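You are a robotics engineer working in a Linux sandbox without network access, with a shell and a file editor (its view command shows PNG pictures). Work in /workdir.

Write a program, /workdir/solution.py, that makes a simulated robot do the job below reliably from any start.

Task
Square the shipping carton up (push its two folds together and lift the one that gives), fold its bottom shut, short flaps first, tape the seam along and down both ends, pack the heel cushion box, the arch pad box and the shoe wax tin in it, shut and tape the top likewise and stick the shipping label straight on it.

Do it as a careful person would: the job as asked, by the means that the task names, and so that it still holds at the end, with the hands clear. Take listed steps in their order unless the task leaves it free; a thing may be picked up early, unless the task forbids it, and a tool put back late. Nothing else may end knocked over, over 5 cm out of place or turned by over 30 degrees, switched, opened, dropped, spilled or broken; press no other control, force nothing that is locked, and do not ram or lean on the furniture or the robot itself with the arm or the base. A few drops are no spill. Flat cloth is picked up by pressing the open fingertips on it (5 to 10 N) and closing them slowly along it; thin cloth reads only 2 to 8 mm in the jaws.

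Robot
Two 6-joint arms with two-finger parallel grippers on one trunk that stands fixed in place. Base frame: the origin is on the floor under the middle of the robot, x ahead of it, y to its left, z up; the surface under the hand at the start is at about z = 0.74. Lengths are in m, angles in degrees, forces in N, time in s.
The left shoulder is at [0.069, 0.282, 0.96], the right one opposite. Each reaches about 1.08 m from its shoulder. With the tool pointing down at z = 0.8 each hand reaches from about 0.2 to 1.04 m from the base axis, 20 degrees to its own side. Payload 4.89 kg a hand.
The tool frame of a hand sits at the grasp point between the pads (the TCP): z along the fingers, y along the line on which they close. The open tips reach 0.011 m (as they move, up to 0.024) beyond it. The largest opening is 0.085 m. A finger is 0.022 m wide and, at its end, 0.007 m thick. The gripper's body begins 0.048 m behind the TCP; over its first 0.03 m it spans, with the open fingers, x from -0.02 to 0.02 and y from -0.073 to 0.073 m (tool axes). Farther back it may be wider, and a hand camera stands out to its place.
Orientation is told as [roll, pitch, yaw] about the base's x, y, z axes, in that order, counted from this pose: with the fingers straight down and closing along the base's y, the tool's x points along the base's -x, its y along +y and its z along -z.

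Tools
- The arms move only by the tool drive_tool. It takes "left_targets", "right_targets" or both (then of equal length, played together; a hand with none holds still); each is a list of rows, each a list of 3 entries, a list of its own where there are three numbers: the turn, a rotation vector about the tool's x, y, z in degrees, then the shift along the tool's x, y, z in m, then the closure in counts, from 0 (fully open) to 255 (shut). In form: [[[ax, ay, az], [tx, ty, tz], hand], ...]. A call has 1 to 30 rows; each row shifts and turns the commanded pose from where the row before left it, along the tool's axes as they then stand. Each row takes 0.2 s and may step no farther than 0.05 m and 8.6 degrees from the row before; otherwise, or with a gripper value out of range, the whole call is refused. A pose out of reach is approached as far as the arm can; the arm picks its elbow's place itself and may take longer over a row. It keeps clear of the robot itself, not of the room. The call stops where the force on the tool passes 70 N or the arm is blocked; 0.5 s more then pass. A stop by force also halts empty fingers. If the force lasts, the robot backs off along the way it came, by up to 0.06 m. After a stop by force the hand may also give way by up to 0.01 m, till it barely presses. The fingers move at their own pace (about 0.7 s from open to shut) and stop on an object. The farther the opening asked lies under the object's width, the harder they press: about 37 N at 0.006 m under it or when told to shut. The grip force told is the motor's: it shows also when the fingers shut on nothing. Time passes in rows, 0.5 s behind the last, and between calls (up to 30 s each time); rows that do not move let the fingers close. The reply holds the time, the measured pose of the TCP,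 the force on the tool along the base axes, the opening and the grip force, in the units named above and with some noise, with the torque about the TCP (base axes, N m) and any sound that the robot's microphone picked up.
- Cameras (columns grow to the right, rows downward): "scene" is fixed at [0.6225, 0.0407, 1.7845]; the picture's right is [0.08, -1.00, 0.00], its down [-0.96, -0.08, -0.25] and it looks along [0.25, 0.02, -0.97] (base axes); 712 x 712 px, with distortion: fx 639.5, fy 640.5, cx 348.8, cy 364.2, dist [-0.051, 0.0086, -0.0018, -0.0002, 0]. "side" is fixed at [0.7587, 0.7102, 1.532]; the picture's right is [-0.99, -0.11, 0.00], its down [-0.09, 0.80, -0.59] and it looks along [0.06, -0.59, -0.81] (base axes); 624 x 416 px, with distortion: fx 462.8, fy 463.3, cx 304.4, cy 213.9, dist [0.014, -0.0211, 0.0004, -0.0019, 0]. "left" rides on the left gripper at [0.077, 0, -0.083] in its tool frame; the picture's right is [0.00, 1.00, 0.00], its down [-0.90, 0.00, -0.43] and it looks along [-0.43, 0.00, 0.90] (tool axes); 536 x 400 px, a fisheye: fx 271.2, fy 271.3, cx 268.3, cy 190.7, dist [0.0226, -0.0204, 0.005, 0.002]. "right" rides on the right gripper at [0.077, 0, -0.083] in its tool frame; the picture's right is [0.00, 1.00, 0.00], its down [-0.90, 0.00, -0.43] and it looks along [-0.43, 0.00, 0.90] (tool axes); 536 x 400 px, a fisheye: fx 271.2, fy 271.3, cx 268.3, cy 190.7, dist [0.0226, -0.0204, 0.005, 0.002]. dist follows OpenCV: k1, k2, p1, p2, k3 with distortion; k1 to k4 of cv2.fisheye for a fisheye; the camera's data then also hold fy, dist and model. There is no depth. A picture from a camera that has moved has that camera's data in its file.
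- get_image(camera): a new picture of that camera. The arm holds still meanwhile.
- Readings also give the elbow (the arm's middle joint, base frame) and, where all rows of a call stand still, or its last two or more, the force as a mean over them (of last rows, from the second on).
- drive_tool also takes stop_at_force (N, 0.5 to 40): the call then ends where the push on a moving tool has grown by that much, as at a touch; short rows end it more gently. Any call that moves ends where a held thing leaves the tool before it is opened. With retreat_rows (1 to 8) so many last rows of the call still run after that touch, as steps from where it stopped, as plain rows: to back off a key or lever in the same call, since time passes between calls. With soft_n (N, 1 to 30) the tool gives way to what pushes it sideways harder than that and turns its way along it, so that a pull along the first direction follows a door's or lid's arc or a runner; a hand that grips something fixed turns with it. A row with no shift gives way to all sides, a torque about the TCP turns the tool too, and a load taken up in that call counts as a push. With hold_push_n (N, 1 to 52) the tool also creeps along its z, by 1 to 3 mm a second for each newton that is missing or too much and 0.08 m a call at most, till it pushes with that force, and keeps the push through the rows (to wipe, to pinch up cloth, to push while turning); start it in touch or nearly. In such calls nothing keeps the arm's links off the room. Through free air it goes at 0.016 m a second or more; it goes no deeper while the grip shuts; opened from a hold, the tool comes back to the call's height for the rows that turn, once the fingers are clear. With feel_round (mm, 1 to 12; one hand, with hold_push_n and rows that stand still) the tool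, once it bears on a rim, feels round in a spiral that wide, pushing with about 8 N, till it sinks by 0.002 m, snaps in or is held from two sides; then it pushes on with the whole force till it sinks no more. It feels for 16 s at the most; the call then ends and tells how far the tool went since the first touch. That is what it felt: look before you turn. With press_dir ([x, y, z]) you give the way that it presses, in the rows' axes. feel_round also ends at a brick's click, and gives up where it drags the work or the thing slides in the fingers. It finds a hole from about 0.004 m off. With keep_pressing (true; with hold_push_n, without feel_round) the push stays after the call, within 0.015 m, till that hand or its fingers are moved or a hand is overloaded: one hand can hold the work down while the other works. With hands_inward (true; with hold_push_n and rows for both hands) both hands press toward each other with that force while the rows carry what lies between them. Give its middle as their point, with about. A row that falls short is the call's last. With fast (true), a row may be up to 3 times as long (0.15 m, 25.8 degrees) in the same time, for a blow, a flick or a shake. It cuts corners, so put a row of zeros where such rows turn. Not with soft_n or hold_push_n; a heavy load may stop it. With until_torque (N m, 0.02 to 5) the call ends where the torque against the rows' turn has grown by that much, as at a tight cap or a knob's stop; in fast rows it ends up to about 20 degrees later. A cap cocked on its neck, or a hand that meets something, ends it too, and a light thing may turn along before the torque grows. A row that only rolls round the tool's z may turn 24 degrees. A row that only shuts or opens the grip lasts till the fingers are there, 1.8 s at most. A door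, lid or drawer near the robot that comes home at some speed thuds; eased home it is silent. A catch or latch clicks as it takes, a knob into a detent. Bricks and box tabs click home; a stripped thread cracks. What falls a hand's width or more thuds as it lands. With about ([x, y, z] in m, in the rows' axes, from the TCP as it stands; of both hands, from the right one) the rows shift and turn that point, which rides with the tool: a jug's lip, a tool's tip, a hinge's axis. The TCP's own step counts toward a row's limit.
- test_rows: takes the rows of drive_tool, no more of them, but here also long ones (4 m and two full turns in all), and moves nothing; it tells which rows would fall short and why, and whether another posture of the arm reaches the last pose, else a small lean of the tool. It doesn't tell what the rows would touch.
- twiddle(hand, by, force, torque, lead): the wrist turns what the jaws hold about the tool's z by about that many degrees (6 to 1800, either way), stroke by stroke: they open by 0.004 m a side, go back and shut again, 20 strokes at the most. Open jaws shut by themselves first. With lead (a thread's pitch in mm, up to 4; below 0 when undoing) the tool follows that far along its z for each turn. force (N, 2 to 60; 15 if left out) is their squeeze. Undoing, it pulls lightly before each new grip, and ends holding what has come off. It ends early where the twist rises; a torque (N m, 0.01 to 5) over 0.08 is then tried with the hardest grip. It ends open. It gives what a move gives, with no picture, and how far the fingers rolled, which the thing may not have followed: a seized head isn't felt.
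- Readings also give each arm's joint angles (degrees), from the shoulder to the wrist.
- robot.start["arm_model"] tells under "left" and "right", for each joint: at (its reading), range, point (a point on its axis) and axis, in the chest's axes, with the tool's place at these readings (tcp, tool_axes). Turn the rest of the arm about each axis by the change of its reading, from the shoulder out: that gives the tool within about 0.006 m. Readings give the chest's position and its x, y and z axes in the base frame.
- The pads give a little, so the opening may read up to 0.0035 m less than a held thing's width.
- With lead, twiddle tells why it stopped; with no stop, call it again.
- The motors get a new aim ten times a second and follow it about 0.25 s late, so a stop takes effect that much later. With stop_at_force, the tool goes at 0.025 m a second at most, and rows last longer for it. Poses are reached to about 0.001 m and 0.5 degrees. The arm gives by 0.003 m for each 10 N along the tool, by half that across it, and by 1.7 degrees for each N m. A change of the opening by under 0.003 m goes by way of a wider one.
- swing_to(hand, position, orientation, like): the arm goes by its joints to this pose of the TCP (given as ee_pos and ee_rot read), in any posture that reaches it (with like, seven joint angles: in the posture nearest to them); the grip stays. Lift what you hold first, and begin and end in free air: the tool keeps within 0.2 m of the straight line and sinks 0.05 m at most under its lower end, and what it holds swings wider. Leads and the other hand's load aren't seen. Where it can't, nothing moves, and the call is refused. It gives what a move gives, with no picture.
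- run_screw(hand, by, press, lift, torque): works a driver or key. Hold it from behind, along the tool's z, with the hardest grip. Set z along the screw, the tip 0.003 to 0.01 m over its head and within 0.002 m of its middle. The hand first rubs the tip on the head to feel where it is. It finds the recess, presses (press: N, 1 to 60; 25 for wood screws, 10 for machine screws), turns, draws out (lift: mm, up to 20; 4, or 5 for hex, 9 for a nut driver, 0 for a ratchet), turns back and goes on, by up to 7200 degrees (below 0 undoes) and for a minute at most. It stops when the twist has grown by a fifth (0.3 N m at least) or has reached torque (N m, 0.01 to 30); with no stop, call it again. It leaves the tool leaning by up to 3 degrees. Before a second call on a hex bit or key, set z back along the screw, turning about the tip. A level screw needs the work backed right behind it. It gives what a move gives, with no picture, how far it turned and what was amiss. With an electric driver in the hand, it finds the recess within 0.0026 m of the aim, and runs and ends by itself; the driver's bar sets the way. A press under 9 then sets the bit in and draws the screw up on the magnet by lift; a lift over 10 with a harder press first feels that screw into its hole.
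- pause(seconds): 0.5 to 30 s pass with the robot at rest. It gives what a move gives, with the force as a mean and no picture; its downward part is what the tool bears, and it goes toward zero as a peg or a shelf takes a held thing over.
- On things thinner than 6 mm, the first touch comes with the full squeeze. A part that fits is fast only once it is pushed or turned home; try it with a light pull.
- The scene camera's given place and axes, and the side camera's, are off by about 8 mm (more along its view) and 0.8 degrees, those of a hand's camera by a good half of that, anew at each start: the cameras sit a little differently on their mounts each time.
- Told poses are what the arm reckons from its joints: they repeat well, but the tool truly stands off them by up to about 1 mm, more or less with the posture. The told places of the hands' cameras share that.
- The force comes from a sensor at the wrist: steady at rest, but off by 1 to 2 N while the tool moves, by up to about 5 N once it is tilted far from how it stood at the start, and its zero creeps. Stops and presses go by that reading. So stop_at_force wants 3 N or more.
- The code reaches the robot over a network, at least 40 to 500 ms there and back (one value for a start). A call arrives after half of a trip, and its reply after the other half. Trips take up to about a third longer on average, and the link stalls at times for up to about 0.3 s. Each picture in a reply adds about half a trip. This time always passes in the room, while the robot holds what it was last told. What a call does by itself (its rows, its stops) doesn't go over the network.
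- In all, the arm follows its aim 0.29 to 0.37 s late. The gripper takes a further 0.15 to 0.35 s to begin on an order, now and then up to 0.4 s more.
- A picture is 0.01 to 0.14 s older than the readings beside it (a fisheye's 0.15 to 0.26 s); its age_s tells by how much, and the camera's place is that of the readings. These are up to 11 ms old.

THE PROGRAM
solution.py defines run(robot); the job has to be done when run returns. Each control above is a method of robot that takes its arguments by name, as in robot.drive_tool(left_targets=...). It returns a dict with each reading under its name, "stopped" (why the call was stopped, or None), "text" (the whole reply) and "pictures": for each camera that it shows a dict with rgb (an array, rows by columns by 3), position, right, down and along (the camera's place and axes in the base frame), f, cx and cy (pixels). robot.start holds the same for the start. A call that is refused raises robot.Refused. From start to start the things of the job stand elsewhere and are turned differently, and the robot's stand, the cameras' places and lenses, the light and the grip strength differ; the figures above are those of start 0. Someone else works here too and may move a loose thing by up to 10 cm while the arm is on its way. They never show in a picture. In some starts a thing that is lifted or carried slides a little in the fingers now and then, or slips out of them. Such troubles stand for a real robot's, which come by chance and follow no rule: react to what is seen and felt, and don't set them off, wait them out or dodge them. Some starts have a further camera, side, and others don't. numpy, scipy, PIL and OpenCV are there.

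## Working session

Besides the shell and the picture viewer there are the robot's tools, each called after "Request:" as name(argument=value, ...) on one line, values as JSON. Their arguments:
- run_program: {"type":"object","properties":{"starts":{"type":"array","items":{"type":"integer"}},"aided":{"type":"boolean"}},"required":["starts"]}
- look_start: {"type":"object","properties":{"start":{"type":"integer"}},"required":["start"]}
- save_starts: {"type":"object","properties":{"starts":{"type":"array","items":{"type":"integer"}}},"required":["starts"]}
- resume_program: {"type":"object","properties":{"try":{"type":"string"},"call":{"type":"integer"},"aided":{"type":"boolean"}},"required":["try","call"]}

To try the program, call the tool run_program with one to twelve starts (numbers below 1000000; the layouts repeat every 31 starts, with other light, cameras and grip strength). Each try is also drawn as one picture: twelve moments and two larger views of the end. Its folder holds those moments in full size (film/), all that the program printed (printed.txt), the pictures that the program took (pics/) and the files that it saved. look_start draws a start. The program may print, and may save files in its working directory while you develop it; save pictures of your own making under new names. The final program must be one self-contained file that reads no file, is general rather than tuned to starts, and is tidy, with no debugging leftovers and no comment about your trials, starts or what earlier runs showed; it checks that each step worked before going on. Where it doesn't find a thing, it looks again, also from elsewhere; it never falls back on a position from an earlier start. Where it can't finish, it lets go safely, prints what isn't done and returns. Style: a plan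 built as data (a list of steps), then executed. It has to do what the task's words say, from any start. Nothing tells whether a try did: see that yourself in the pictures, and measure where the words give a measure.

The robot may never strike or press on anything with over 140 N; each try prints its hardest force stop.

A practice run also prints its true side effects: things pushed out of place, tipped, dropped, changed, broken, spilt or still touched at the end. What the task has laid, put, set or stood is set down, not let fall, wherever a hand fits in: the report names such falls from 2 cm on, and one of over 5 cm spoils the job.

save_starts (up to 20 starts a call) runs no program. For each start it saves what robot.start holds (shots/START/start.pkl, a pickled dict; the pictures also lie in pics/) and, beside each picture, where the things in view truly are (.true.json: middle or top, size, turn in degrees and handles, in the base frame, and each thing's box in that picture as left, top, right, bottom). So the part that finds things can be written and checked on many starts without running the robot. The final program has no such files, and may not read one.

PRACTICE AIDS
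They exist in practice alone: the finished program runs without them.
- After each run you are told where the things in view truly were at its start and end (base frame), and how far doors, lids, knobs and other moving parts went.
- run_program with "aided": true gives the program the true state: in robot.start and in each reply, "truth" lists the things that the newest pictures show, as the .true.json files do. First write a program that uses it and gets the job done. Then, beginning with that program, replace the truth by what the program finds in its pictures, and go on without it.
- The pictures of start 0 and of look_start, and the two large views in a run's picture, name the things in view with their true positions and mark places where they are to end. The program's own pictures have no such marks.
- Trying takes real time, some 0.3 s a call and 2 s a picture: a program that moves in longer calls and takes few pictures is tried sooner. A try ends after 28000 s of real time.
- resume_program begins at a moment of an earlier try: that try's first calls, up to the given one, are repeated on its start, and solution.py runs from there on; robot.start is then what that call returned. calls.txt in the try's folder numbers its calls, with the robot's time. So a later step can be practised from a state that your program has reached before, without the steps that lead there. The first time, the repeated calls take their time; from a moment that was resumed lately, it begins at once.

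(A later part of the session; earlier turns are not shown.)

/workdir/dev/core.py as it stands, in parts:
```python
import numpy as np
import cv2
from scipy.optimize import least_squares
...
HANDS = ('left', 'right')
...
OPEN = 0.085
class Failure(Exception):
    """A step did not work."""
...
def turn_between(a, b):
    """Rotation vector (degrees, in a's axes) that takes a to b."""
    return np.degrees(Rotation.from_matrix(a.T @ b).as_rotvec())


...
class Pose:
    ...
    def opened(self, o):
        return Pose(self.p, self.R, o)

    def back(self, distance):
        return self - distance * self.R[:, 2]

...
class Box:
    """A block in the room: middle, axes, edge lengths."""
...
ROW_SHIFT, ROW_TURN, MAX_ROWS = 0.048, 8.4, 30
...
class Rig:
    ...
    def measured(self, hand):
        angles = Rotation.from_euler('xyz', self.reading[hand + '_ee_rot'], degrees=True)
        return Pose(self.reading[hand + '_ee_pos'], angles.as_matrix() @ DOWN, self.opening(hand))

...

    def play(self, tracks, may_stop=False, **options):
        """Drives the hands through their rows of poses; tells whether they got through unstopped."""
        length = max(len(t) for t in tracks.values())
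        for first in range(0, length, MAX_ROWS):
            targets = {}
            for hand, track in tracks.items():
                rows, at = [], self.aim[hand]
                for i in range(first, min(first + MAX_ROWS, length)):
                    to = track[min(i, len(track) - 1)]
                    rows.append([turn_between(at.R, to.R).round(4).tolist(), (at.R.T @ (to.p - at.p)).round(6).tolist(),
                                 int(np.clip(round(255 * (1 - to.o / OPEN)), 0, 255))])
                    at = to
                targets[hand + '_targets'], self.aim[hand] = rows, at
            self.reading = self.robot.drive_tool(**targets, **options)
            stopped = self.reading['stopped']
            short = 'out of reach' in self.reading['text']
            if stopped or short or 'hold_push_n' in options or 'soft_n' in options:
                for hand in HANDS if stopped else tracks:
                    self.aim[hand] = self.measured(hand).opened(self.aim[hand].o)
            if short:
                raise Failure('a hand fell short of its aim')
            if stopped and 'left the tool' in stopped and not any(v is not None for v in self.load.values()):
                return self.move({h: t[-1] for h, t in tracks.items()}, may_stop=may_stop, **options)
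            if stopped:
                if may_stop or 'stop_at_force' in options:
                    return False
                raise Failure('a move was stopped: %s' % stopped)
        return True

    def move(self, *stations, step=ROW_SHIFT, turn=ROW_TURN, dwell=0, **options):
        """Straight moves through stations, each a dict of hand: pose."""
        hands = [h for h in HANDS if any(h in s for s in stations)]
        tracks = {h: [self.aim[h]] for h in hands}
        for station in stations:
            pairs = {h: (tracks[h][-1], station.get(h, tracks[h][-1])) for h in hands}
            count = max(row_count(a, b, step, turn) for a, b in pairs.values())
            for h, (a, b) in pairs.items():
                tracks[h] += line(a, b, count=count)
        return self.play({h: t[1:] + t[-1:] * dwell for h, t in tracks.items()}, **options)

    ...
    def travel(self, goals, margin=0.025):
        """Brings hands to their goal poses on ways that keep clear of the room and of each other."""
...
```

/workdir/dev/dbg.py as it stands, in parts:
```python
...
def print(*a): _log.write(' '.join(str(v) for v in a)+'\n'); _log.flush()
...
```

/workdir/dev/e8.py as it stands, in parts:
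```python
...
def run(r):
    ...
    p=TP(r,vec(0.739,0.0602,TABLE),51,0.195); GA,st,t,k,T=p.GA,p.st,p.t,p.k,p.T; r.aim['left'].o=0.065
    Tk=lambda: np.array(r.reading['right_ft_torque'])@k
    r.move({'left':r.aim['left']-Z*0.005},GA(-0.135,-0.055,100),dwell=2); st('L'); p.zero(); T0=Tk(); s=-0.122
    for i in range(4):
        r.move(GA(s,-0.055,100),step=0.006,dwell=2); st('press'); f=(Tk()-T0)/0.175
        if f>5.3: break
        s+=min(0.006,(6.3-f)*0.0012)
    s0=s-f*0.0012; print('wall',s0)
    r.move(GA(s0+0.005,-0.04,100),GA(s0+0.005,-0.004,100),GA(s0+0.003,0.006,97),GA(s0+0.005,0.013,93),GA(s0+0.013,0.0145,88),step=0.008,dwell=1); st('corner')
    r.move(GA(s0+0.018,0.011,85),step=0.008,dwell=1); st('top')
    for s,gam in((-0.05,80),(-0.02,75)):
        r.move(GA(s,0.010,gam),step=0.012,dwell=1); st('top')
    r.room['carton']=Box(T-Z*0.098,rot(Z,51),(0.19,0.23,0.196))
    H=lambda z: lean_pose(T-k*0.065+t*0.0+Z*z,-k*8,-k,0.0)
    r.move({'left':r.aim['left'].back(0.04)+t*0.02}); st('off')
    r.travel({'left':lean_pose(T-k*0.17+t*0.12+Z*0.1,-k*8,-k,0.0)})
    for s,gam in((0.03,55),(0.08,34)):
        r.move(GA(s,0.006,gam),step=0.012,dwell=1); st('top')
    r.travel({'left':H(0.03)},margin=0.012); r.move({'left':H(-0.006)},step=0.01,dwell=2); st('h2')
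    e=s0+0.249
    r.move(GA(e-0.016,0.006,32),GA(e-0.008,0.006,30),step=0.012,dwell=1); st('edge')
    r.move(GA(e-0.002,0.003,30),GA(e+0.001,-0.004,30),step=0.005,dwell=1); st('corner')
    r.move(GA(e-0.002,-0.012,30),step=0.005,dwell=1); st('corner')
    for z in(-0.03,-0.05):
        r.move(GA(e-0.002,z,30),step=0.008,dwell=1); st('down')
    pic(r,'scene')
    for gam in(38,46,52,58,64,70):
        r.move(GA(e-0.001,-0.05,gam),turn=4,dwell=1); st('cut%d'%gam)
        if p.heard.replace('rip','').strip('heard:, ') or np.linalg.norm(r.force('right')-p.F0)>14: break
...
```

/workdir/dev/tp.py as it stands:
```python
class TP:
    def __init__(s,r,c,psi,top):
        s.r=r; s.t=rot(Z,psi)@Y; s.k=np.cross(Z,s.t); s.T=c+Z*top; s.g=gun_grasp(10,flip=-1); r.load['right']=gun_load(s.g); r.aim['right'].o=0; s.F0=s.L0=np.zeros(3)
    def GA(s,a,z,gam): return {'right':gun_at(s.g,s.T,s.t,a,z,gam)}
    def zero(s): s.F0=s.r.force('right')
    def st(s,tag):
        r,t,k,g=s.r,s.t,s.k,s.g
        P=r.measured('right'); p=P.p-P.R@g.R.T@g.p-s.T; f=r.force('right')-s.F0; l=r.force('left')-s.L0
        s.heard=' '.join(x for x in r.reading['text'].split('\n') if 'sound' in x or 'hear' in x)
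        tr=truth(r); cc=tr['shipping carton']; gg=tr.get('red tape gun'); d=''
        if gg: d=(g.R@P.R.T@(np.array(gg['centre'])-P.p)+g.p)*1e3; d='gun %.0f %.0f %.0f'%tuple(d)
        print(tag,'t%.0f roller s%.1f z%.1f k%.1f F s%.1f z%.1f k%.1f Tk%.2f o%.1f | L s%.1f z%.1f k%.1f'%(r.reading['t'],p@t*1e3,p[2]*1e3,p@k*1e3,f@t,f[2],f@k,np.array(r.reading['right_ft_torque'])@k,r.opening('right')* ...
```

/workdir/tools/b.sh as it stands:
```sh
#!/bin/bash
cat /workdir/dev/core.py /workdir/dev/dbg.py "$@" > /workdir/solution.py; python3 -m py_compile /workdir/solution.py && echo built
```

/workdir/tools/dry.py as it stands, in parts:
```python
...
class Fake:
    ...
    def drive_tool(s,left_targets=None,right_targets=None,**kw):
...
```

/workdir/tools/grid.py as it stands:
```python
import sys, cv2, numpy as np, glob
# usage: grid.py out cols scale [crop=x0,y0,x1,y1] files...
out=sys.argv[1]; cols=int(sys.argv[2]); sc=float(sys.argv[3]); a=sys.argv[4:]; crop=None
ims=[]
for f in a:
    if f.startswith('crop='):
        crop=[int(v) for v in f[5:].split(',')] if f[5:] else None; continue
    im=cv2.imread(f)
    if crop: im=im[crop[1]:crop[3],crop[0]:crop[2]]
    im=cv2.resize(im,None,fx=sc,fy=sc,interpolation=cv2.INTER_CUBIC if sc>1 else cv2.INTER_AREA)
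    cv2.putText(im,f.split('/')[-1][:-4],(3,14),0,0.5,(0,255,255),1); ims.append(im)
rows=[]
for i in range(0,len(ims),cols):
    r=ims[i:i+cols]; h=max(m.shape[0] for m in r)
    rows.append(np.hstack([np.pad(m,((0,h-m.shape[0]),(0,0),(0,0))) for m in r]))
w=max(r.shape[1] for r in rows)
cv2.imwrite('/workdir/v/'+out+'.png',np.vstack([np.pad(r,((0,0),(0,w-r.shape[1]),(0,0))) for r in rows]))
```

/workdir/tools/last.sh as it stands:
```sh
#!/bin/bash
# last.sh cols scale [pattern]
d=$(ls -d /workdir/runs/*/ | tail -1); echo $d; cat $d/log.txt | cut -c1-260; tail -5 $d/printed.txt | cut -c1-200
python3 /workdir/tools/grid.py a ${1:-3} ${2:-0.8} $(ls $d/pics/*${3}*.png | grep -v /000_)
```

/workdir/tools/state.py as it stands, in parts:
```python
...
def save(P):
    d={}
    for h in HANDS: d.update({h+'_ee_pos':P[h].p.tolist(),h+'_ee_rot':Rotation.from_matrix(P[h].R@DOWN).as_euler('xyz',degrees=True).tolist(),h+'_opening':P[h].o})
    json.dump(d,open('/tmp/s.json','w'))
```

Request:
resume_program(try="017_start2", call=110, aided=true)

```text
start 2: the program ran to its end; ended at 264 s after 10 calls; force stops 0; side effects: order gun is still touched; picture: runs/020_start2/film.png
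truly, at the start (base frame, m): shipping carton middle [0.788, 0.07, 0.742], turned -90.0 degrees; heel cushion box middle [0.853, 0.449, 0.767], turned -171.0 degrees; shipping carton inside top [0.743, 0.07, 0.833], turned -90.0 degrees; arch pad box middle [0.865, 0.37, 0.764], turned -171.0 degrees; shoe wax tin middle [0.877, 0.292, 0.761], turned -171.0 degrees; shipping label middle [0.709, -0.34, 0.815], turned -90.0 degrees; shipping carton back bottom flap middle [0.692, -0.11, 0.752], turned to 0.0 degrees (shut 90.0, open 0.0); shipping carton right bottom flap middle [0.696, -0.13, 0.745], turned to -0.0 degrees (shut 90.0, open 0.0); shipping carton back wall middle [0.788, -0.11, 0.752], turned to 178.0 degrees (shut 90.0, open 0.0); shipping carton right wall middle [0.788, -0.13, 0.745], turned to 2.0 degrees (shut 90.0, open 0.0); label feeder middle [0.723, -0.34, 0.777], turned -90.0 degrees; shipping carton back top flap middle [0.884, -0.11, 0.752], turned to 0.0 degrees (shut 90.0, open 0.0); shipping carton right top flap middle [0.88, -0.13, 0.745], turned to -0.0 degrees (shut 90.0, open 0.0); shipping carton front bottom flap middle [0.692, 0.07, 0.742], turned to 0.0 degrees (shut 90.0, open 0.0); shipping carton left bottom flap middle [0.696, 0.09, 0.749], turned to 0.0 degrees (shut 90.0, open 0.0); shipping carton left wall middle [0.788, 0.09, 0.749], turned to 2.0 degrees (shut 90.0, open 0.0)
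truly, at the end (base frame, m): shipping carton middle [0.681, -0.01, 0.881], turned -39.0 degrees; heel cushion box middle [0.853, 0.449, 0.767], turned -171.0 degrees; shipping carton inside top [0.739, 0.061, 0.926], turned -39.0 degrees; arch pad box middle [0.865, 0.37, 0.764], turned -171.0 degrees; shoe wax tin middle [0.877, 0.292, 0.761], turned -171.0 degrees; shipping label middle [0.709, -0.34, 0.815], turned -90.0 degrees; shipping carton left bottom flap middle [0.689, 0.102, 0.928], turned to 90.0 degrees (shut 90.0, open 0.0); red tape gun middle [0.767, 0.042, 1.095], turned -40.0 degrees; shipping carton left wall middle [0.654, 0.131, 0.881], turned to 89.4 degrees (shut 90.0, open 0.0); shipping carton front bottom flap middle [0.71, 0.025, 0.932], turned to 90.2 degrees (shut 90.0, open 0.0); shipping carton back bottom flap middle [0.77, 0.095, 0.932], turned to 90.3 degrees (shut 90.0, open 0.0); shipping carton back wall middle [0.799, 0.131, 0.881], turned to 90.6 degrees (shut 90.0, open 0.0); shipping carton right bottom flap middle [0.791, 0.018, 0.928], turned to 90.0 degrees (shut 90.0, open 0.0); shipping carton left top flap middle [0.654, 0.131, 0.789], turned to -0.0 degrees (shut 90.0, open 0.0); shipping carton right wall middle [0.827, -0.011, 0.881], turned to 89.4 degrees (shut 90.0, open 0.0); shipping carton front top flap middle [0.681, -0.01, 0.785], turned to 0.6 degrees (shut 90.0, open 0.0)
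truly, parts that move: shipping carton back bottom flap turns from 90 (shut) to 0 (open) degrees: 0 at the start, 0 to 90.3 on the way, 90.3 at the end; shipping carton right bottom flap turns from 90 (shut) to 0 (open) degrees: -0 at the start, -0 to 90 on the way, 90 at the end; shipping carton back wall turns from 90 (shut) to 0 (open) degrees: 178 at the start, 90.5 to 178 on the way, 90.6 at the end; shipping carton right wall turns from 90 (shut) to 0 (open) degrees: 2 at the start, 2 to 89.5 on the way, 89.4 at the end; shipping carton back top flap turns from 90 (shut) to 0 (open) degrees: 0 at the start, 0 to 0 on the way, 0 at the end; shipping carton right top flap turns from 90 (shut) to 0 (open) degrees: -0 at the start, -0 to -0 on the way, -0 at the end; shipping carton front bottom flap turns from 90 (shut) to 0 (open) degrees: 0 at the start, 0 to 90.3 on the way, 90.2 at the end; shipping carton left bottom flap turns from 90 (shut) to 0 (open) degrees: 0 at the start, 0 to 90 on the way, 90 at the end
```

```bash
cd /workdir && tools/last.sh 3 0.85; cat dev/e2.py dev/e4.py dev/e5.py dev/e6.py
```

```text
/workdir/runs/020_start2/
L t248 roller s-135.8 z-55.4 k0.8 F s1.1 z-6.0 k0.1 Tk-0.06 o21.9 | L s-1.8 z14.8 k2.5   | gun -141 53 -3 [0.681, -0.011, 0.881] -39.0 90 [90, 90]
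press t250 roller s-125.1 z-55.7 k0.9 F s-2.3 z0.0 k-0.2 Tk0.39 o21.9 | L s-2.0 z15.4 k2.4   | gun -142 52 -3 [0.681, -0.011, 0.881] -39.0 90 [90, 90]
press t252 roller s-124.0 z-56.5 k0.5 F s-3.4 z-0.4 k-0.3 Tk0.72 o21.9 | L s-1.3 z15.5 k2.2   | gun -142 52 -3 [0.681, -0.011, 0.881] -39.0 90 [90, 90]
press t253 roller s-122.5 z-56.6 k0.6 F s-4.1 z-0.3 k0.3 Tk0.98 o21.9 | L s-0.0 z16.2 k2.6   | gun -141 53 -3 [0.681, -0.01, 0.882] -39.0 90 [90, 90]
wall -0.12236394391967553
corner t257 roller s-109.7 z13.8 k-0.9 F s-0.2 z-0.2 k-0.7 Tk-0.09 o21.9 | L s-1.4 z15.3 k2.0  heard: rip, rip | gun -142 52 -3 [0.681, -0.01, 0.881] -39.0 90 [90, 90]
top t259 roller s-104.3 z10.3 k0.5 F s-0.2 z0.2 k0.1 Tk-0.12 o21.9 | L s-1.4 z15.8 k2.5   | gun -142 52 -3 [0.681, -0.01, 0.881] -39.0 90 [90, 90]
top t261 roller s-51.1 z9.8 k0.9 F s-0.4 z2.5 k-0.5 Tk-0.07 o21.9 | L s-1.9 z15.7 k1.7   | gun -142 52 -3 [0.681, -0.01, 0.881] -39.0 90 [90, 90]
top t263 roller s-20.9 z9.8 k0.1 F s-0.6 z3.3 k0.1 Tk-0.02 o21.9 | L s-2.0 z15.4 k1.8  heard: snap, rip | gun -141 52 -3 [0.681, -0.01, 0.881] -39.0 90 [90, 90]
FAIL a move was stopped: stopped in row 2 (left hand): the held thing left the tool; the commanded pose is now the measured one
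 t=264.0 |l 675.9 112.0 959.8 F0.6 -1.1 1.5 o64.8 |r 744.1 56.9 1132.5 F-2.2 1.2 -5.1 o21.9 STOP stopped in row 2 (left hand): the held thing left the tool; the commanded pose is now the measured one
[]
  T  bbf=90 bw=91 carton[0.681, -0.01, 0.881] y-39.0 t90 fbf=90 ftf=1 lbf=90 lw=89 rbf=90 rw=89
def run(robot):
    b=Bot(robot,{'left':100,'right':100})
    RR=lambda a,p=0: rot(X,a)@rot(Y,p)@rpy(0,0,-90)
    B=V(0.725,-0.050,0.743)
    def pose(th,r=0.16):
        t=np.radians(th); u=V(0,-np.cos(t),np.sin(t)); n=V(0,-np.sin(t),-np.cos(t)); R=RR(0,-15)
        if th<90: tip=B+u*0.18-Y*0.014-Z*(0.18-r)
        else: tip=B+u*r+n*0.003-Y*0.011
        return at(tip,R,255)
    RL=rpy(0,-55,0)
    b.move(left=[at(V(0.55,0.2,0.85),RL),at(V(0.56,0.07,0.79),RL),at(V(0.618,0.07,0.765),RL)],right=[at(V(0.725,-0.235,0.93),RR(0,-15)),at(V(0.725,-0.235,0.82),RR(0,-15))]); b.show()
    b.move(left=(b.p['left']-Z*0.02,None),stop_at_force=4); b.show('pin')
    b.move(left=(b.p['left']-Z*0.004,None)); b.show('pin'); b.tell()
    cur=32
    for top in (90,110,130,145,160):
        b.move(right=[pose(t) for t in list(range(cur,top,10))+[top]],step=0.04,hold=2); b.show(top); b.tell()
        if top in(90,145): b.pic('side')
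        b.move(right=[pose(t) for t in list(range(top-10,35,-10))+[32]],step=0.04,hold=2); b.show('rel'); b.tell()
    b.pause(10); b.tell(); b.pic('side')
@guarded
def run(r):
    room2(r)
    c=vec(0.737,0.091,0.8335); Q=rot(Z,9.3)
    r.room['carton']=Box(c,Q,(0.282,0.23,0.19))
    r.move({'left':r.aim['left']+vec(-0.02,0,0.015),'right':r.aim['right']+vec(0,0,0.05)},{'left':r.aim['left']+vec(-0.09,0,0.06)})
    r.travel(squeeze(c,Q,0.03)); show(r,'pre')
    r.move(squeeze(c,Q,-0.005),step=0.01); show(r,'sq'); tell(r); pic(r,'side'); del r.room['carton']
    W=[]
    for f in np.linspace(0,1,13):
        cc=c*(1-f)+vec(0.74,0.03,0)*f; cc[2]=0.74+0.141*sind(90*f)+0.0935*cosd(90*f)+0.015
        W.append(squeeze(cc,rot(Z,9.3*(1-f))@rot(Y,90*f),-0.005))
    r.move(*W); show(r,'up'); tell(r)
    c=vec(0.74,0.03,0.881); Q=rot(Y,90)
    r.move(squeeze(c,Q,-0.005),step=0.005); show(r,'down'); tell(r)
    r.move(squeeze(c,Q,0.025),step=0.01); show(r,'rel'); tell(r); pic(r,'side')
    r.room['carton']=Box(c,EYE,(0.19,0.23,0.282))
    c=vec(0.74,0.03,0.74); top=0.141+0.047
    FP=lambda ang,out=0: {h:flap_pose(c,SIDE[h]*Y,0.11,top,ang,0.06,rot(Y,-15)@frame(-Z*cosd(22)-SIDE[h]*Y*sind(22),SIDE[h]*Y),out) for h in HANDS}
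    r.travel(FP(0,out=0.025)); show(r); del r.room['carton']
    cur=0
    for ang,t in((90,0),(90,8),(115,0),(115,8)):
        r.move(*[FP(a) for a in np.linspace(cur,ang,8)]); show(r,ang); tell(r)
        if t: r.pause(t); tell(r)
        if ang==115 and t: pic(r,'side')
        r.move(*[FP(a) for a in np.linspace(ang,10,8)]); tell(r,'rel'); cur=10
    pic(r,'side'); tell(r)
@guarded
def run(r):
    room2(r); WATCH.append('red tape gun')
    for h in HANDS: r.aim[h].o=0
    c=vec(0.74,0.025,0.881); Q=rot(Z,-2)
    r.room['carton']=Box(c,Q,(0.19,0.23,0.282))
    r.move({h:r.aim[h]+vec(0,0.03*SIDE[h],0.02) for h in HANDS})
    S=lambda c,Q,out: squeeze(c,Q,out,kap=35,pitch=60)
    r.travel(S(c,Q,0.025)); r.move(S(c,Q,-0.005),step=0.01); del r.room['carton']
    c1=vec(0.74,0.06,0.881)
    r.move(*[S(c+(c1-c)*f+Z*0.012,rot(Z,-2+52*f),-0.005) for f in np.linspace(0,1,9)])
    c=c1; Q=rot(Z,50); r.move(S(c,Q,-0.005),step=0.005); r.move(S(c,Q,0.025),step=0.01); show(r,'yawed'); tell(r)
    r.room['carton']=Box(c,Q,(0.19,0.23,0.282))
    c=vec(0.74,0.06,TABLE); t=Q@Y; k=np.cross(Z,t)
    N={'left':t,'right':-t}
    FP=lambda ang,out=0: {h:flap_pose(c,N[h],0.11,0.188,ang,0.06,flap_axes(N[h],15,15),out) for h in HANDS}
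    r.travel(FP(0,out=0.025)); del r.room['carton']
    r.move(*[FP(a) for a in np.linspace(30,125,8)]); show(r,'short'); tell(r); r.pause(4)
    r.move(*[FP(a) for a in np.linspace(110,10,6)]); tell(r,'rel')
    r.room['carton']=Box(c+Z*0.141,Q,(0.19,0.23,0.282))
    N={'left':-k,'right':k}
    FP=lambda ang,out=0: {h:flap_pose(c,N[h],0.09,0.192,ang,0.06,flap_axes(N[h],15,15),out) for h in HANDS}
    r.move({h:r.aim[h]+vec(0,0,0.05) for h in HANDS})
    r.travel(FP(0,out=0.025)); del r.room['carton']
    r.move(FP(0),step=0.01)
    for a0,a1 in((5,15),(20,30),(40,60),(70,90)):
        r.move(*[FP(a) for a in np.linspace(a0,a1,3)],dwell=2); show(r,a1); tell(r)
    pic(r,'side'); r.pause(4)
    r.move(*[FP(a) for a in np.linspace(80,10,6)]); tell(r,'rel'); pic(r,'side')
    r.room['carton']=Box(c+Z*0.141,Q,(0.19,0.23,0.282))
    r.move({h:r.aim[h]+vec(0,0,0.05) for h in HANDS})
    T=c+Z*0.1955
    g=gun_grasp(10,flip=-1); G=g.placed(vec(0.9395,-0.2625,0.769),np.column_stack([Y,-X,Z]))
    H=lambda z,o: lean_pose(T+t*0.06+Z*z,t*20,t,o)
    r.travel({'left':H(0.1,0.085),'right':G.opened(0.06).back(0.08)}); del r.room['carton']
    r.move({'left':H(0.05,0.085)},{'left':H(0.003,0.055)},step=0.012); show(r,'hold'); tell(r)
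    r.move({'left':H(-0.003,0.055)},step=0.012); show(r,'hold'); tell(r); pic(r,'side'); pic(r,'right')
    del r.room['gun']
    r.move({'right':G.opened(0.06)},step=0.02); r.move({'right':G},dwell=4); show(r,'grip'); pic(r,'right'); tell(r)
    r.move({'right':G+Z*0.02},{'right':G+vec(-0.02,0,0.12)},step=0.02); show(r,'lift'); pic(r,'right'); tell(r); print(r.reading['right_ft_torque'])
    r.load['right']=gun_load(g); r.room['carton']=Box(c+Z*0.098,Q,(0.19,0.23,0.196))
    r.travel({'right':gun_at(g,T,t,-0.15,-0.055,105)}); show(r,'ready'); pic(r,'right'); tell(r); pic(r,'side'); pic(r,'left'); print(r.reading['right_ft_torque'])
@guarded
def run(r):
    room2(r); WATCH.append('red tape gun')
    for h in HANDS: r.aim[h].o=0
    c=vec(0.739,0.0605,TABLE); Q=rot(Z,51); t=Q@Y; k=np.cross(Z,t)
    r.room['carton']=Box(c+Z*0.141,Q,(0.19,0.23,0.282))
    r.move({h:r.aim[h]+vec(0,0,0.05) for h in HANDS})
    T=c+Z*0.1955
    A=lambda z: lean_pose(c+Z*(0.1915+z)-k*0.04,k*1,-k,0.085)
    RB=frame(-Z*cosd(22)-k*sind(22),k)
    B=lambda ang,rr=0.075,out=0: flap_pose(c,k,0.09,0.192,ang,rr,RB,out,-t*0.0,0.05)
    r.travel({'left':A(0.11),'right':B(0,0.084,out=0.025)}); del r.room['carton']
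    r.move({'left':A(0.03)},{'left':A(-0.027)},step=0.025,dwell=2); show(r,'A'); tell(r); pic(r,'side')
    for a0,a1 in((0,15),(25,45),(60,90)):
        r.move(*[{'right':B(a,0.084-0.03*a/90)} for a in np.linspace(a0,a1,3)],dwell=2); show(r,a1); tell(r)
    r.move({'right':r.aim['right']-Z*0.004},{'left':A(0.11)}); show(r,'B'); tell(r)
    RA=frame(-Z*cosd(15)+k*sind(15),-k)
    A2=lambda ang,rr=0.075,out=0: flap_pose(c,-k,0.09,0.192,ang,rr,RA,out,t*0.0,0.05)
    r.room['carton']=Box(c+Z*0.141-k*0.092,Q,(0.004,0.23,0.282))
    r.travel({'left':A2(0,0.08,out=0.02)}); del r.room['carton']
    r.move(*[{'left':A2(a,0.08-0.025*a/90)} for a in np.linspace(0,92,9)],dwell=2); show(r,'A2'); tell(r); r.pause(4)
    r.move(*[{'left':A2(a,0.055),'right':B(a,0.055)} for a in (70,50,30)]); r.move({h:r.aim[h]+Z*0.07 for h in HANDS}); tell(r,'rel'); pic(r,'side')
    cc=truth(r)['shipping carton']; Q=rot(Z,cc['yaw']+90); t=Q@Y; k=np.cross(Z,t); c=vec(*cc['centre'][:2],TABLE)-k*0.092; print(c,Q); T=c+Z*0.1955
    r.room['carton']=Box(c+Z*0.135,Q,(0.19,0.23,0.27))
    g=gun_grasp(10,flip=-1); G=g.placed(vec(0.9395,-0.2625,0.769),np.column_stack([Y,-X,Z]))
    H=lambda z,o: lean_pose(T+t*0.06+Z*z,t*20,t,o)
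    r.travel({'left':H(0.1,0.085),'right':G.opened(0.06).back(0.08)}); r.room['carton']=Box(c+Z*0.098,Q,(0.19,0.23,0.196))
    r.move({'left':H(0.05,0.085)},{'left':H(0.003,0.065)},step=0.012); show(r,'hold'); tell(r)
    r.move({'left':H(-0.005,0.065)},step=0.012); show(r,'hold'); tell(r); pic(r,'right')
    del r.room['gun']
    r.move({'right':G.opened(0.06)},step=0.02); r.move({'right':G},dwell=4); show(r,'grip'); pic(r,'right'); tell(r)
    r.move({'right':G+Z*0.02},{'right':G+vec(-0.02,0,0.12)},step=0.02); show(r,'lift'); pic(r,'right'); tell(r); print(r.reading['right_ft_torque'])
    r.load['right']=gun_load(g)
    r.travel({'right':gun_at(g,T,t,-0.15,-0.055,105)}); show(r,'ready'); pic(r,'right'); tell(r); pic(r,'side'); pic(r,'left'); print(r.reading['right_ft_torque'])
```

View /workdir/v/a.png

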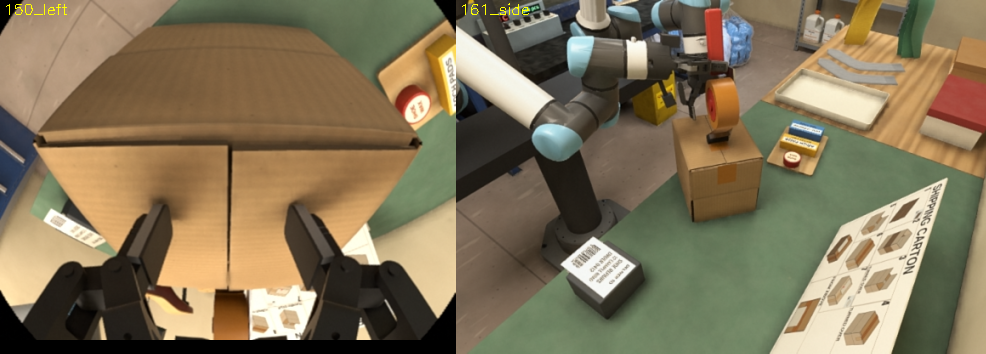

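```bash
cd /workdir && for d in runs/018* runs/019*; do echo $d; cat $d/log.txt | cut -c1-220; done; ls runs/020_start2 runs/020_start2/*/
```

```text
runs/018_start2
0 t248 roller s-139.2 z-55.7 k0.0 F s0.0 z0.0 k0.0 Tk-0.03 | L s0.0 z0.0 k0.0  []
  T  bbf=89 bw=90 carton[0.681, -0.011, 0.881] y-39.0 t90 fbf=90 ftf=1 lbf=90 lw=90 rbf=90 red tape gun[0.916, -0.079, 1.003] y142.0 t90 rw=90
touch t250 roller s-123.2 z-56.0 k0.3 F s0.9 z0.3 k-0.6 Tk0.21 | L s3.7 z-1.5 k0.3 stopped in row 6 (right hand): the force on the tool changed by as much as was asked; the commanded pose now lies on the row's line, as f
  T  bbf=86 bw=90 carton[0.68, -0.011, 0.881] y-39.0 t90 fbf=87 ftf=1 lbf=90 lw=90 rbf=90 red tape gun[0.903, -0.068, 1.004] y142.0 t90 rw=90
press t251 roller s-123.0 z-56.4 k0.1 F s-2.4 z-0.1 k-0.8 Tk0.67 | L s3.7 z-1.2 k0.5  []
  T  bbf=86 bw=90 carton[0.68, -0.011, 0.881] y-39.0 t90 fbf=87 ftf=1 lbf=90 lw=90 rbf=90 red tape gun[0.903, -0.07, 1.003] y142.0 t90 rw=90
up t253 roller s-122.8 z-41.0 k-0.0 F s-1.8 z-0.5 k0.2 Tk0.70 | L s3.9 z-0.9 k0.4  []
  T  bbf=86 bw=90 carton[0.68, -0.011, 0.881] y-39.0 t90 fbf=87 ftf=1 lbf=90 lw=90 rbf=90 red tape gun[0.903, -0.07, 1.018] y142.0 t90 rw=90
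up t254 roller s-123.1 z-21.4 k-0.4 F s-2.4 z-0.5 k-1.3 Tk0.56 | L s3.8 z-0.9 k0.5  []
  T  bbf=86 bw=90 carton[0.68, -0.011, 0.881] y-39.0 t90 fbf=87 ftf=1 lbf=90 lw=90 rbf=90 red tape gun[0.904, -0.07, 1.037] y142.0 t90 rw=90
up t256 roller s-122.9 z-5.0 k-0.8 F s-2.5 z-1.2 k-0.6 Tk0.59 | L s4.2 z-0.9 k0.3  []
  T  bbf=86 bw=90 carton[0.68, -0.011, 0.881] y-39.0 t90 fbf=87 ftf=1 lbf=90 lw=90 rbf=90 red tape gun[0.904, -0.069, 1.054] y142.0 t90 rw=90
corner t259 roller s-114.1 z10.5 k0.1 F s-3.4 z1.3 k-0.7 Tk0.32 | L s2.6 z-1.6 k0.9  []
  T  bbf=87 bw=90 carton[0.68, -0.011, 0.881] y-39.0 t90 fbf=87 ftf=1 lbf=90 lw=90 rbf=90 red tape gun[0.88, -0.05, 1.082] y144.0 t90 rw=90
top t260 roller s-87.9 z12.1 k0.0 F s0.6 z5.3 k-0.8 Tk-0.18 | L s1.2 z-5.3 k-1.1  ['heard: rip']
  T  bbf=89 btf=1 bw=90 carton[0.675, -0.007, 0.881] y-39.0 t90 fbf=89 lbf=90 lw=90 rbf=90 red tape gun[0.862, -0.035, 1.082] y144.0 t90 rw=90
top t262 roller s-47.7 z11.4 k-0.3 F s-0.1 z5.3 k-0.7 Tk-0.19 | L s1.2 z-6.1 k-0.2  ['heard: rip']
  T  bbf=90 btf=1 bw=90 carton[0.675, -0.007, 0.881] y-39.0 t90 fbf=90 lbf=90 lw=90 rbf=90 red tape gun[0.83, -0.009, 1.082] y144.0 t90 rw=90
top t264 roller s-7.3 z11.3 k-1.0 F s0.9 z5.4 k0.1 Tk-0.28 | L s1.4 z-6.2 k-0.1  ['heard: rip, rip']
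  T  bbf=90 btf=1 bw=90 carton[0.675, -0.007, 0.881] y-39.0 t90 fbf=90 lbf=90 lw=90 rbf=90 red tape gun[0.799, 0.017, 1.082] y144.0 t90 rw=90
['shipping carton', 'heel cushion box', 'shipping carton inside', 'arch pad box', 'shoe wax tin', 'shipping label', 'shipping carton left bottom flap', 'red tape gun', 'shipping carton back bottom flap', 'shipping carton
runs/019_start2
L t248 roller s-150.2 z-52.9 k0.5 F s1.9 z-6.2 k0.5 Tk0.00 o21.9 | L s-1.2 z11.0 k1.5   | gun -142 53 -3 [0.681, -0.011, 0.881] -39.0 90 [90, 90]
touch t252 roller s-124.1 z-60.9 k0.2 F s-0.9 z0.1 k0.6 Tk0.09 o21.9 | L s2.4 z7.2 k1.3 stopped in row 6 (ri  | gun -142 52 -3 [0.681, -0.01, 0.881] -39.0 90 [88, 88]
press t253 roller s-123.6 z-61.8 k-0.4 F s-3.8 z1.2 k1.3 Tk0.48 o21.9 | L s2.3 z7.9 k1.5   | gun -142 53 -3 [0.681, -0.01, 0.881] -39.0 90 [88, 88]
up t255 roller s-123.6 z-26.4 k0.0 F s-3.3 z-0.6 k-0.0 Tk0.41 o21.9 | L s2.4 z7.5 k1.2   | gun -142 53 -3 [0.681, -0.01, 0.881] -39.0 90 [88, 88]
touch t260 roller s-122.8 z-60.0 k1.3 F s-1.3 z-0.8 k0.1 Tk0.31 o21.9 | L s-0.1 z7.3 k1.1 stopped in row 6 (ri  | gun -142 52 -3 [0.681, -0.01, 0.881] -39.0 90 [86, 86]
press t262 roller s-120.9 z-61.7 k-0.9 F s-5.9 z1.2 k-0.3 Tk1.01 o21.9 | L s2.2 z7.3 k1.1   | gun -142 53 -2 [0.681, -0.01, 0.881] -39.0 90 [86, 85]
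up t264 roller s-120.5 z-26.7 k-0.5 F s-4.1 z-0.1 k0.3 Tk0.86 o22.4 | L s2.2 z7.4 k1.3  heard: rip | gun -142 53 -3 [0.681, -0.009, 0.882] -39.0 90 [86, 85]
up t266 roller s-120.0 z-3.4 k-0.1 F s-4.5 z-0.4 k-0.2 Tk0.83 o22.4 | L s2.1 z7.2 k1.3  heard: rip | gun -142 53 -3 [0.681, -0.009, 0.882] -39.0 90 [86, 85]
corner t268 roller s-113.2 z12.4 k-0.9 F s-2.2 z0.6 k-0.4 Tk0.32 o21.9 | L s0.5 z6.5 k1.7   | gun -142 53 -3 [0.681, -0.01, 0.881] -39.0 90 [86, 86]
top t270 roller s-93.6 z11.4 k-0.1 F s-3.6 z3.7 k0.0 Tk0.61 o21.9 | L s1.0 z4.3 k1.3  heard: rip | gun -142 52 -3 [0.67, -0.001, 0.881] -37.0 90 [87, 87]
top t273 roller s-48.4 z12.9 k-1.2 F s-0.9 z6.8 k-0.5 Tk0.04 o21.9 | L s-0.5 z1.9 k1.5  heard: rip | gun -142 52 -2 [0.66, 0.007, 0.881] -37.0 90 [88, 88]
top t274 roller s-19.3 z12.4 k-0.4 F s-0.9 z7.2 k-1.0 Tk0.17 o21.9 | L s-0.5 z2.6 k1.9  heard: rip | gun -142 53 -3 [0.66, 0.007, 0.881] -37.0 90 [88, 88]
off t276 roller s-18.4 z12.5 k-0.5 F s-0.7 z4.6 k-0.3 Tk0.06 o21.9 | L s-0.4 z2.0 k1.4   | gun -142 53 -3 [0.66, 0.007, 0.881] -37.0 90 [88, 88]
top t283 roller s30.3 z11.3 k0.1 F s-0.8 z5.0 k0.5 Tk0.30 o21.9 | L s0.4 z1.1 k0.7  heard: rip | gun -142 52 -2 [0.66, 0.007, 0.881] -37.0 90 [88, 88]
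top t286 roller s81.3 z10.4 k-1.2 F s0.2 z1.5 k-0.7 Tk0.17 o21.9 | L s0.2 z1.1 k0.4  heard: rip | gun -142 53 -3 [0.66, 0.007, 0.881] -37.0 90 [88, 88]
h2 t291 roller s81.3 z10.4 k-1.3 F s0.8 z2.5 k-0.2 Tk0.17 o21.9 | L s-0.2 z2.6 k-0.3 stopped in row 10 (l  | gun -142 53 -3 [0.661, 0.007, 0.881] -37.0 90 [88, 88]
h2 t292 roller s81.3 z10.4 k-1.5 F s0.7 z1.9 k-0.9 Tk0.17 o21.9 | L s0.6 z5.2 k0.5   | gun -142 53 -3 [0.661, 0.007, 0.881] -37.0 90 [88, 88]
corner t296 roller s118.3 z8.1 k-1.7 F s0.2 z8.8 k-0.7 Tk1.16 o22.4 | L s0.3 z5.0 k-0.1   | gun -143 53 -3 [0.661, 0.007, 0.881] -37.0 90 [88, 88]
down t297 roller s117.6 z-5.9 k-2.7 F s1.5 z13.6 k-0.3 Tk1.56 o24.3 | L s0.3 z5.3 k-0.1   | gun -145 57 -3 [0.66, 0.007, 0.881] -37.0 90 [88, 88]
down t299 roller s116.6 z-34.2 k-4.4 F s1.8 z13.9 k-1.3 Tk1.98 o29.2 | L s0.5 z5.1 k0.9  heard: rip | gun -148 63 -2 [0.66, 0.007, 0.881] -37.0 90 [88, 88]
cut40 t301 roller s114.8 z-33.3 k-3.4 F s1.9 z16.2 k-0.5 Tk2.11 o30.0 | L s-0.2 z5.1 k0.7  heard: rip | gun -149 64 -3 [0.66, 0.007, 0.881] -37.0 90 [88, 88]
away t303 roller s153.1 z-34.6 k-2.5 F s-1.4 z14.0 k-0.7 Tk2.11 o30.5 | L s0.2 z5.5 k0.9  heard: rip | gun -150 65 -3 [0.66, 0.007, 0.881] -37.0 90 [89, 88]
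runs/020_start2:
calls.txt
film
film.png
log.txt
pics
printed.txt
solution.py

runs/020_start2/film/:
00_246s.png
01_246s.png
02_246s.png
03_261s.png
04_261s.png
05_261s.png
06_261s.png
07_261s.png
08_261s.png
09_264s.png
10_264s.png
11_264s.png

runs/020_start2/pics/:
150_left.json
150_left.png
161_side.json
161_side.png
```

```bash
cd /workdir && python3 -c "
from PIL import Image
a=Image.open('runs/020_start2/pics/161_side.png'); print(a.size)
a.crop((230,60,400,270)).resize((850,1050),Image.LANCZOS).save('v/b.png')
b=Image.open('runs/020_start2/film.png'); print(b.size)
c=Image.open('runs/020_start2/film/09_264s.png'); print(c.size)
"; cat runs/020_start2/calls.txt | tail -12 | cut -c1-200
```

```text
(624, 416)
(1280, 1000)
(640, 400)
109 246.1 s get_image
110 246.4 s get_image
111 248.1 s drive_tool
112 250.0 s drive_tool
113 251.5 s drive_tool
114 252.9 s drive_tool
115 257.2 s drive_tool
116 258.6 s drive_tool
117 260.9 s drive_tool
118 262.8 s drive_tool
119 264.0 s drive_tool
120 264.1 s get_image
```

View /workdir/v/b.png

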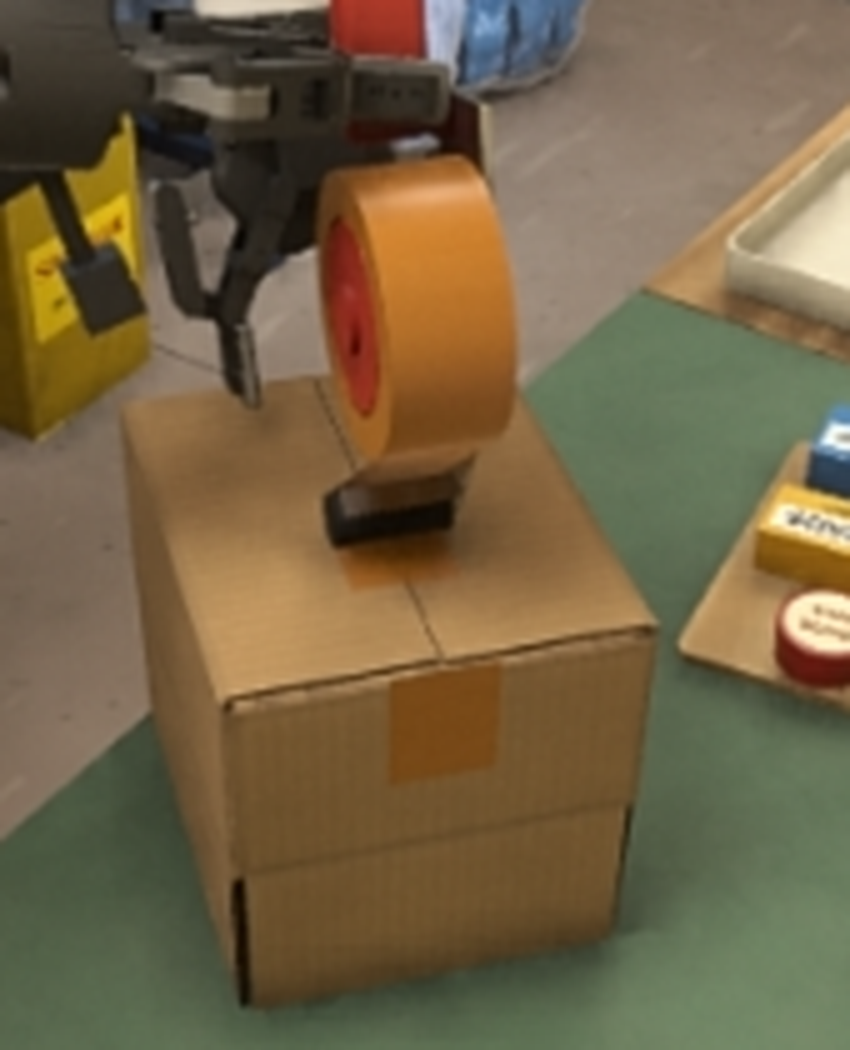

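```bash
cd /workdir && python3 - <<'E'
s=open('dev/core.py').read()
old=s[s.index("    def play(self, tracks"):s.index("    def move(self, *stations")]
new='''    def play(self, tracks, may_stop=False, **options):
        """Drives the hands through their rows of poses; tells whether they got through unstopped."""
        length, first = max(len(t) for t in tracks.values()), 0
        while first < length:
            targets, last = {}, min(first + MAX_ROWS, length)
            for hand, track in tracks.items():
                rows, at = [], self.aim[hand]
                for i in range(first, last):
                    to = track[min(i, len(track) - 1)]
                    rows.append([turn_between(at.R, to.R).round(4).tolist(), (at.R.T @ (to.p - at.p)).round(6).tolist(),
                                 int(np.clip(round(255 * (1 - to.o / OPEN)), 0, 255))])
                    at = to
                targets[hand + '_targets'], self.aim[hand] = rows, at
            self.reading = self.robot.drive_tool(**targets, **options)
            stopped, meant = self.reading['stopped'], dict(self.aim)
            short = 'out of reach' in self.reading['text']
            if stopped or short or 'hold_push_n' in options or 'soft_n' in options:
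                for hand in HANDS if stopped else tracks:
                    self.aim[hand] = self.measured(hand).opened(self.aim[hand].o)
            if short:
                raise Failure('a hand fell short of its aim')
            if stopped:
                row = re.search(r'row (\\d+) \\((left|right) hand\\): the held thing left', stopped)
                if row and self.load[row[2]] is None:
                    first = min(first + int(row[1]), length - 1)
                    rest = [{h: tracks[h][min(i, len(tracks[h]) - 1)] if h in tracks else meant[h] for h in HANDS}
                            for i in range(first, length)]
                    return self.move(*rest, may_stop=may_stop, **options)
                if may_stop or 'stop_at_force' in options:
                    return False
                raise Failure('a move was stopped: %s' % stopped)
            first = last
        return True

'''
s=s.replace(old,new).replace("import numpy as np\nimport cv2","import re\n\nimport cv2\nimport numpy as np")
open('dev/core.py','w').write(s)
e=open('dev/e8.py').read()
old=e[e.index("    r.move(GA(s0+0.005,-0.04,100)"):e.index("    r.room['carton']=Box(T-Z")]
new='''    r.move(GA(s0+0.005,-0.04,100),GA(s0+0.005,-0.004,100),GA(s0+0.004,0.005,97),GA(s0+0.007,0.010,93),GA(s0+0.013,0.011,88),step=0.008,dwell=1); st('corner')
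    r.move(GA(s0+0.016,0.007,85),step=0.008,dwell=1); st('top')
    for s,gam in((-0.08,83),(-0.05,80),(-0.02,75)):
        r.move(GA(s,0.006,gam),step=0.012,dwell=1); st('top')
'''
e=e.replace(old,new).replace("r.aim['left'].back(0.04)+t*0.02","r.aim['left'].back(0.04).opened(0.085)+t*0.02").replace("GA(s,0.006,gam),step=0.012,dwell=1); st('top')\n    r.travel({'left':H","GA(s,0.005,gam),step=0.012,dwell=1); st('top')\n    r.travel({'left':H").replace("GA(e-0.016,0.006,32),GA(e-0.008,0.006,30)","GA(e-0.016,0.004,32),GA(e-0.008,0.004,30)")
open('dev/e8.py','w').write(e)
E
tools/b.sh dev/ops.py dev/tp.py dev/e8.py; cat dev/e8.py | sed -n 10,22p
```

```text
built
        s+=min(0.006,(6.3-f)*0.0012)
    s0=s-f*0.0012; print('wall',s0)
    r.move(GA(s0+0.005,-0.04,100),GA(s0+0.005,-0.004,100),GA(s0+0.004,0.005,97),GA(s0+0.007,0.010,93),GA(s0+0.013,0.011,88),step=0.008,dwell=1); st('corner')
    r.move(GA(s0+0.016,0.007,85),step=0.008,dwell=1); st('top')
    for s,gam in((-0.08,83),(-0.05,80),(-0.02,75)):
        r.move(GA(s,0.006,gam),step=0.012,dwell=1); st('top')
    r.room['carton']=Box(T-Z*0.098,rot(Z,51),(0.19,0.23,0.196))
    H=lambda z: lean_pose(T-k*0.065+t*0.0+Z*z,-k*8,-k,0.0)
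    r.move({'left':r.aim['left'].back(0.04).opened(0.085)+t*0.02}); st('off')
    r.travel({'left':lean_pose(T-k*0.17+t*0.12+Z*0.1,-k*8,-k,0.0)})
    for s,gam in((0.03,55),(0.08,34)):
        r.move(GA(s,0.005,gam),step=0.012,dwell=1); st('top')
    r.travel({'left':H(0.03)},margin=0.012); r.move({'left':H(-0.006)},step=0.01,dwell=2); st('h2')
```

Request:
resume_program(try="017_start2", call=110, aided=true)

```text
start 2: the program ran to its end; ended at 301 s after 28 calls; force stops 0; side effects: order gun is still touched; picture: runs/021_start2/film.png
truly, at the start (base frame, m): shipping carton middle [0.788, 0.07, 0.742], turned -90.0 degrees; heel cushion box middle [0.853, 0.449, 0.767], turned -171.0 degrees; shipping carton inside top [0.743, 0.07, 0.833], turned -90.0 degrees; arch pad box middle [0.865, 0.37, 0.764], turned -171.0 degrees; shoe wax tin middle [0.877, 0.292, 0.761], turned -171.0 degrees; shipping label middle [0.709, -0.34, 0.815], turned -90.0 degrees; shipping carton back bottom flap middle [0.692, -0.11, 0.752], turned to 0.0 degrees (shut 90.0, open 0.0); shipping carton right bottom flap middle [0.696, -0.13, 0.745], turned to -0.0 degrees (shut 90.0, open 0.0); shipping carton back wall middle [0.788, -0.11, 0.752], turned to 178.0 degrees (shut 90.0, open 0.0); shipping carton right wall middle [0.788, -0.13, 0.745], turned to 2.0 degrees (shut 90.0, open 0.0); label feeder middle [0.723, -0.34, 0.777], turned -90.0 degrees; shipping carton back top flap middle [0.884, -0.11, 0.752], turned to 0.0 degrees (shut 90.0, open 0.0); shipping carton right top flap middle [0.88, -0.13, 0.745], turned to -0.0 degrees (shut 90.0, open 0.0); shipping carton front bottom flap middle [0.692, 0.07, 0.742], turned to 0.0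 degrees (shut 90.0, open 0.0); shipping carton left bottom flap middle [0.696, 0.09, 0.749], turned to 0.0 degrees (shut 90.0, open 0.0); shipping carton left wall middle [0.788, 0.09, 0.749], turned to 2.0 degrees (shut 90.0, open 0.0)
truly, at the end (base frame, m): shipping carton middle [0.697, -0.021, 0.881], turned -36.0 degrees; heel cushion box middle [0.853, 0.449, 0.767], turned -171.0 degrees; shipping carton inside top [0.751, 0.053, 0.926], turned -36.0 degrees; arch pad box middle [0.865, 0.37, 0.764], turned -171.0 degrees; shoe wax tin middle [0.877, 0.292, 0.761], turned -171.0 degrees; shipping label middle [0.709, -0.34, 0.815], turned -90.0 degrees; red tape gun middle [0.554, 0.211, 1.011], turned -42.0 degrees; shipping carton left wall middle [0.661, 0.118, 0.881], turned to 89.4 degrees (shut 90.0, open 0.0); shipping carton back wall middle [0.806, 0.127, 0.881], turned to 90.6 degrees (shut 90.0, open 0.0); order board middle [0.865, 0.372, 0.744], turned -171.0 degrees; shipping carton left bottom flap middle [0.697, 0.091, 0.928], turned to 90.0 degrees (shut 90.0, open 0.0); shipping carton back bottom flap middle [0.779, 0.09, 0.932], turned to 90.2 degrees (shut 90.0, open 0.0); shipping carton left top flap middle [0.661, 0.118, 0.789], turned to -0.0 degrees (shut 90.0, open 0.0); shipping carton back top flap middle [0.805, 0.127, 0.785], turned to 1.0 degrees (shut 90.0, open 0.0); shipping carton front bottom flap middle [0.724, 0.016, 0.932], turned to 90.2 degrees (shut 90.0, open 0.0); shipping carton right bottom flap middle [0.805, 0.015, 0.928], turned to 90.0 degrees (shut 90.0, open 0.0)
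truly, parts that move: shipping carton back bottom flap turns from 90 (shut) to 0 (open) degrees: 0 at the start, 0 to 90.3 on the way, 90.2 at the end; shipping carton right bottom flap turns from 90 (shut) to 0 (open) degrees: -0 at the start, -0 to 90 on the way, 90 at the end; shipping carton back wall turns from 90 (shut) to 0 (open) degrees: 178 at the start, 90.5 to 178 on the way, 90.6 at the end; shipping carton right wall turns from 90 (shut) to 0 (open) degrees: 2 at the start, 2 to 89.5 on the way, 89.4 at the end; shipping carton back top flap turns from 90 (shut) to 0 (open) degrees: 0 at the start, 0 to 1 on the way, 1 at the end; shipping carton right top flap turns from 90 (shut) to 0 (open) degrees: -0 at the start, -0 to -0 on the way, -0 at the end; shipping carton front bottom flap turns from 90 (shut) to 0 (open) degrees: 0 at the start, 0 to 90.3 on the way, 90.2 at the end; shipping carton left bottom flap turns from 90 (shut) to 0 (open) degrees: 0 at the start, 0 to 90 on the way, 90 at the end
```

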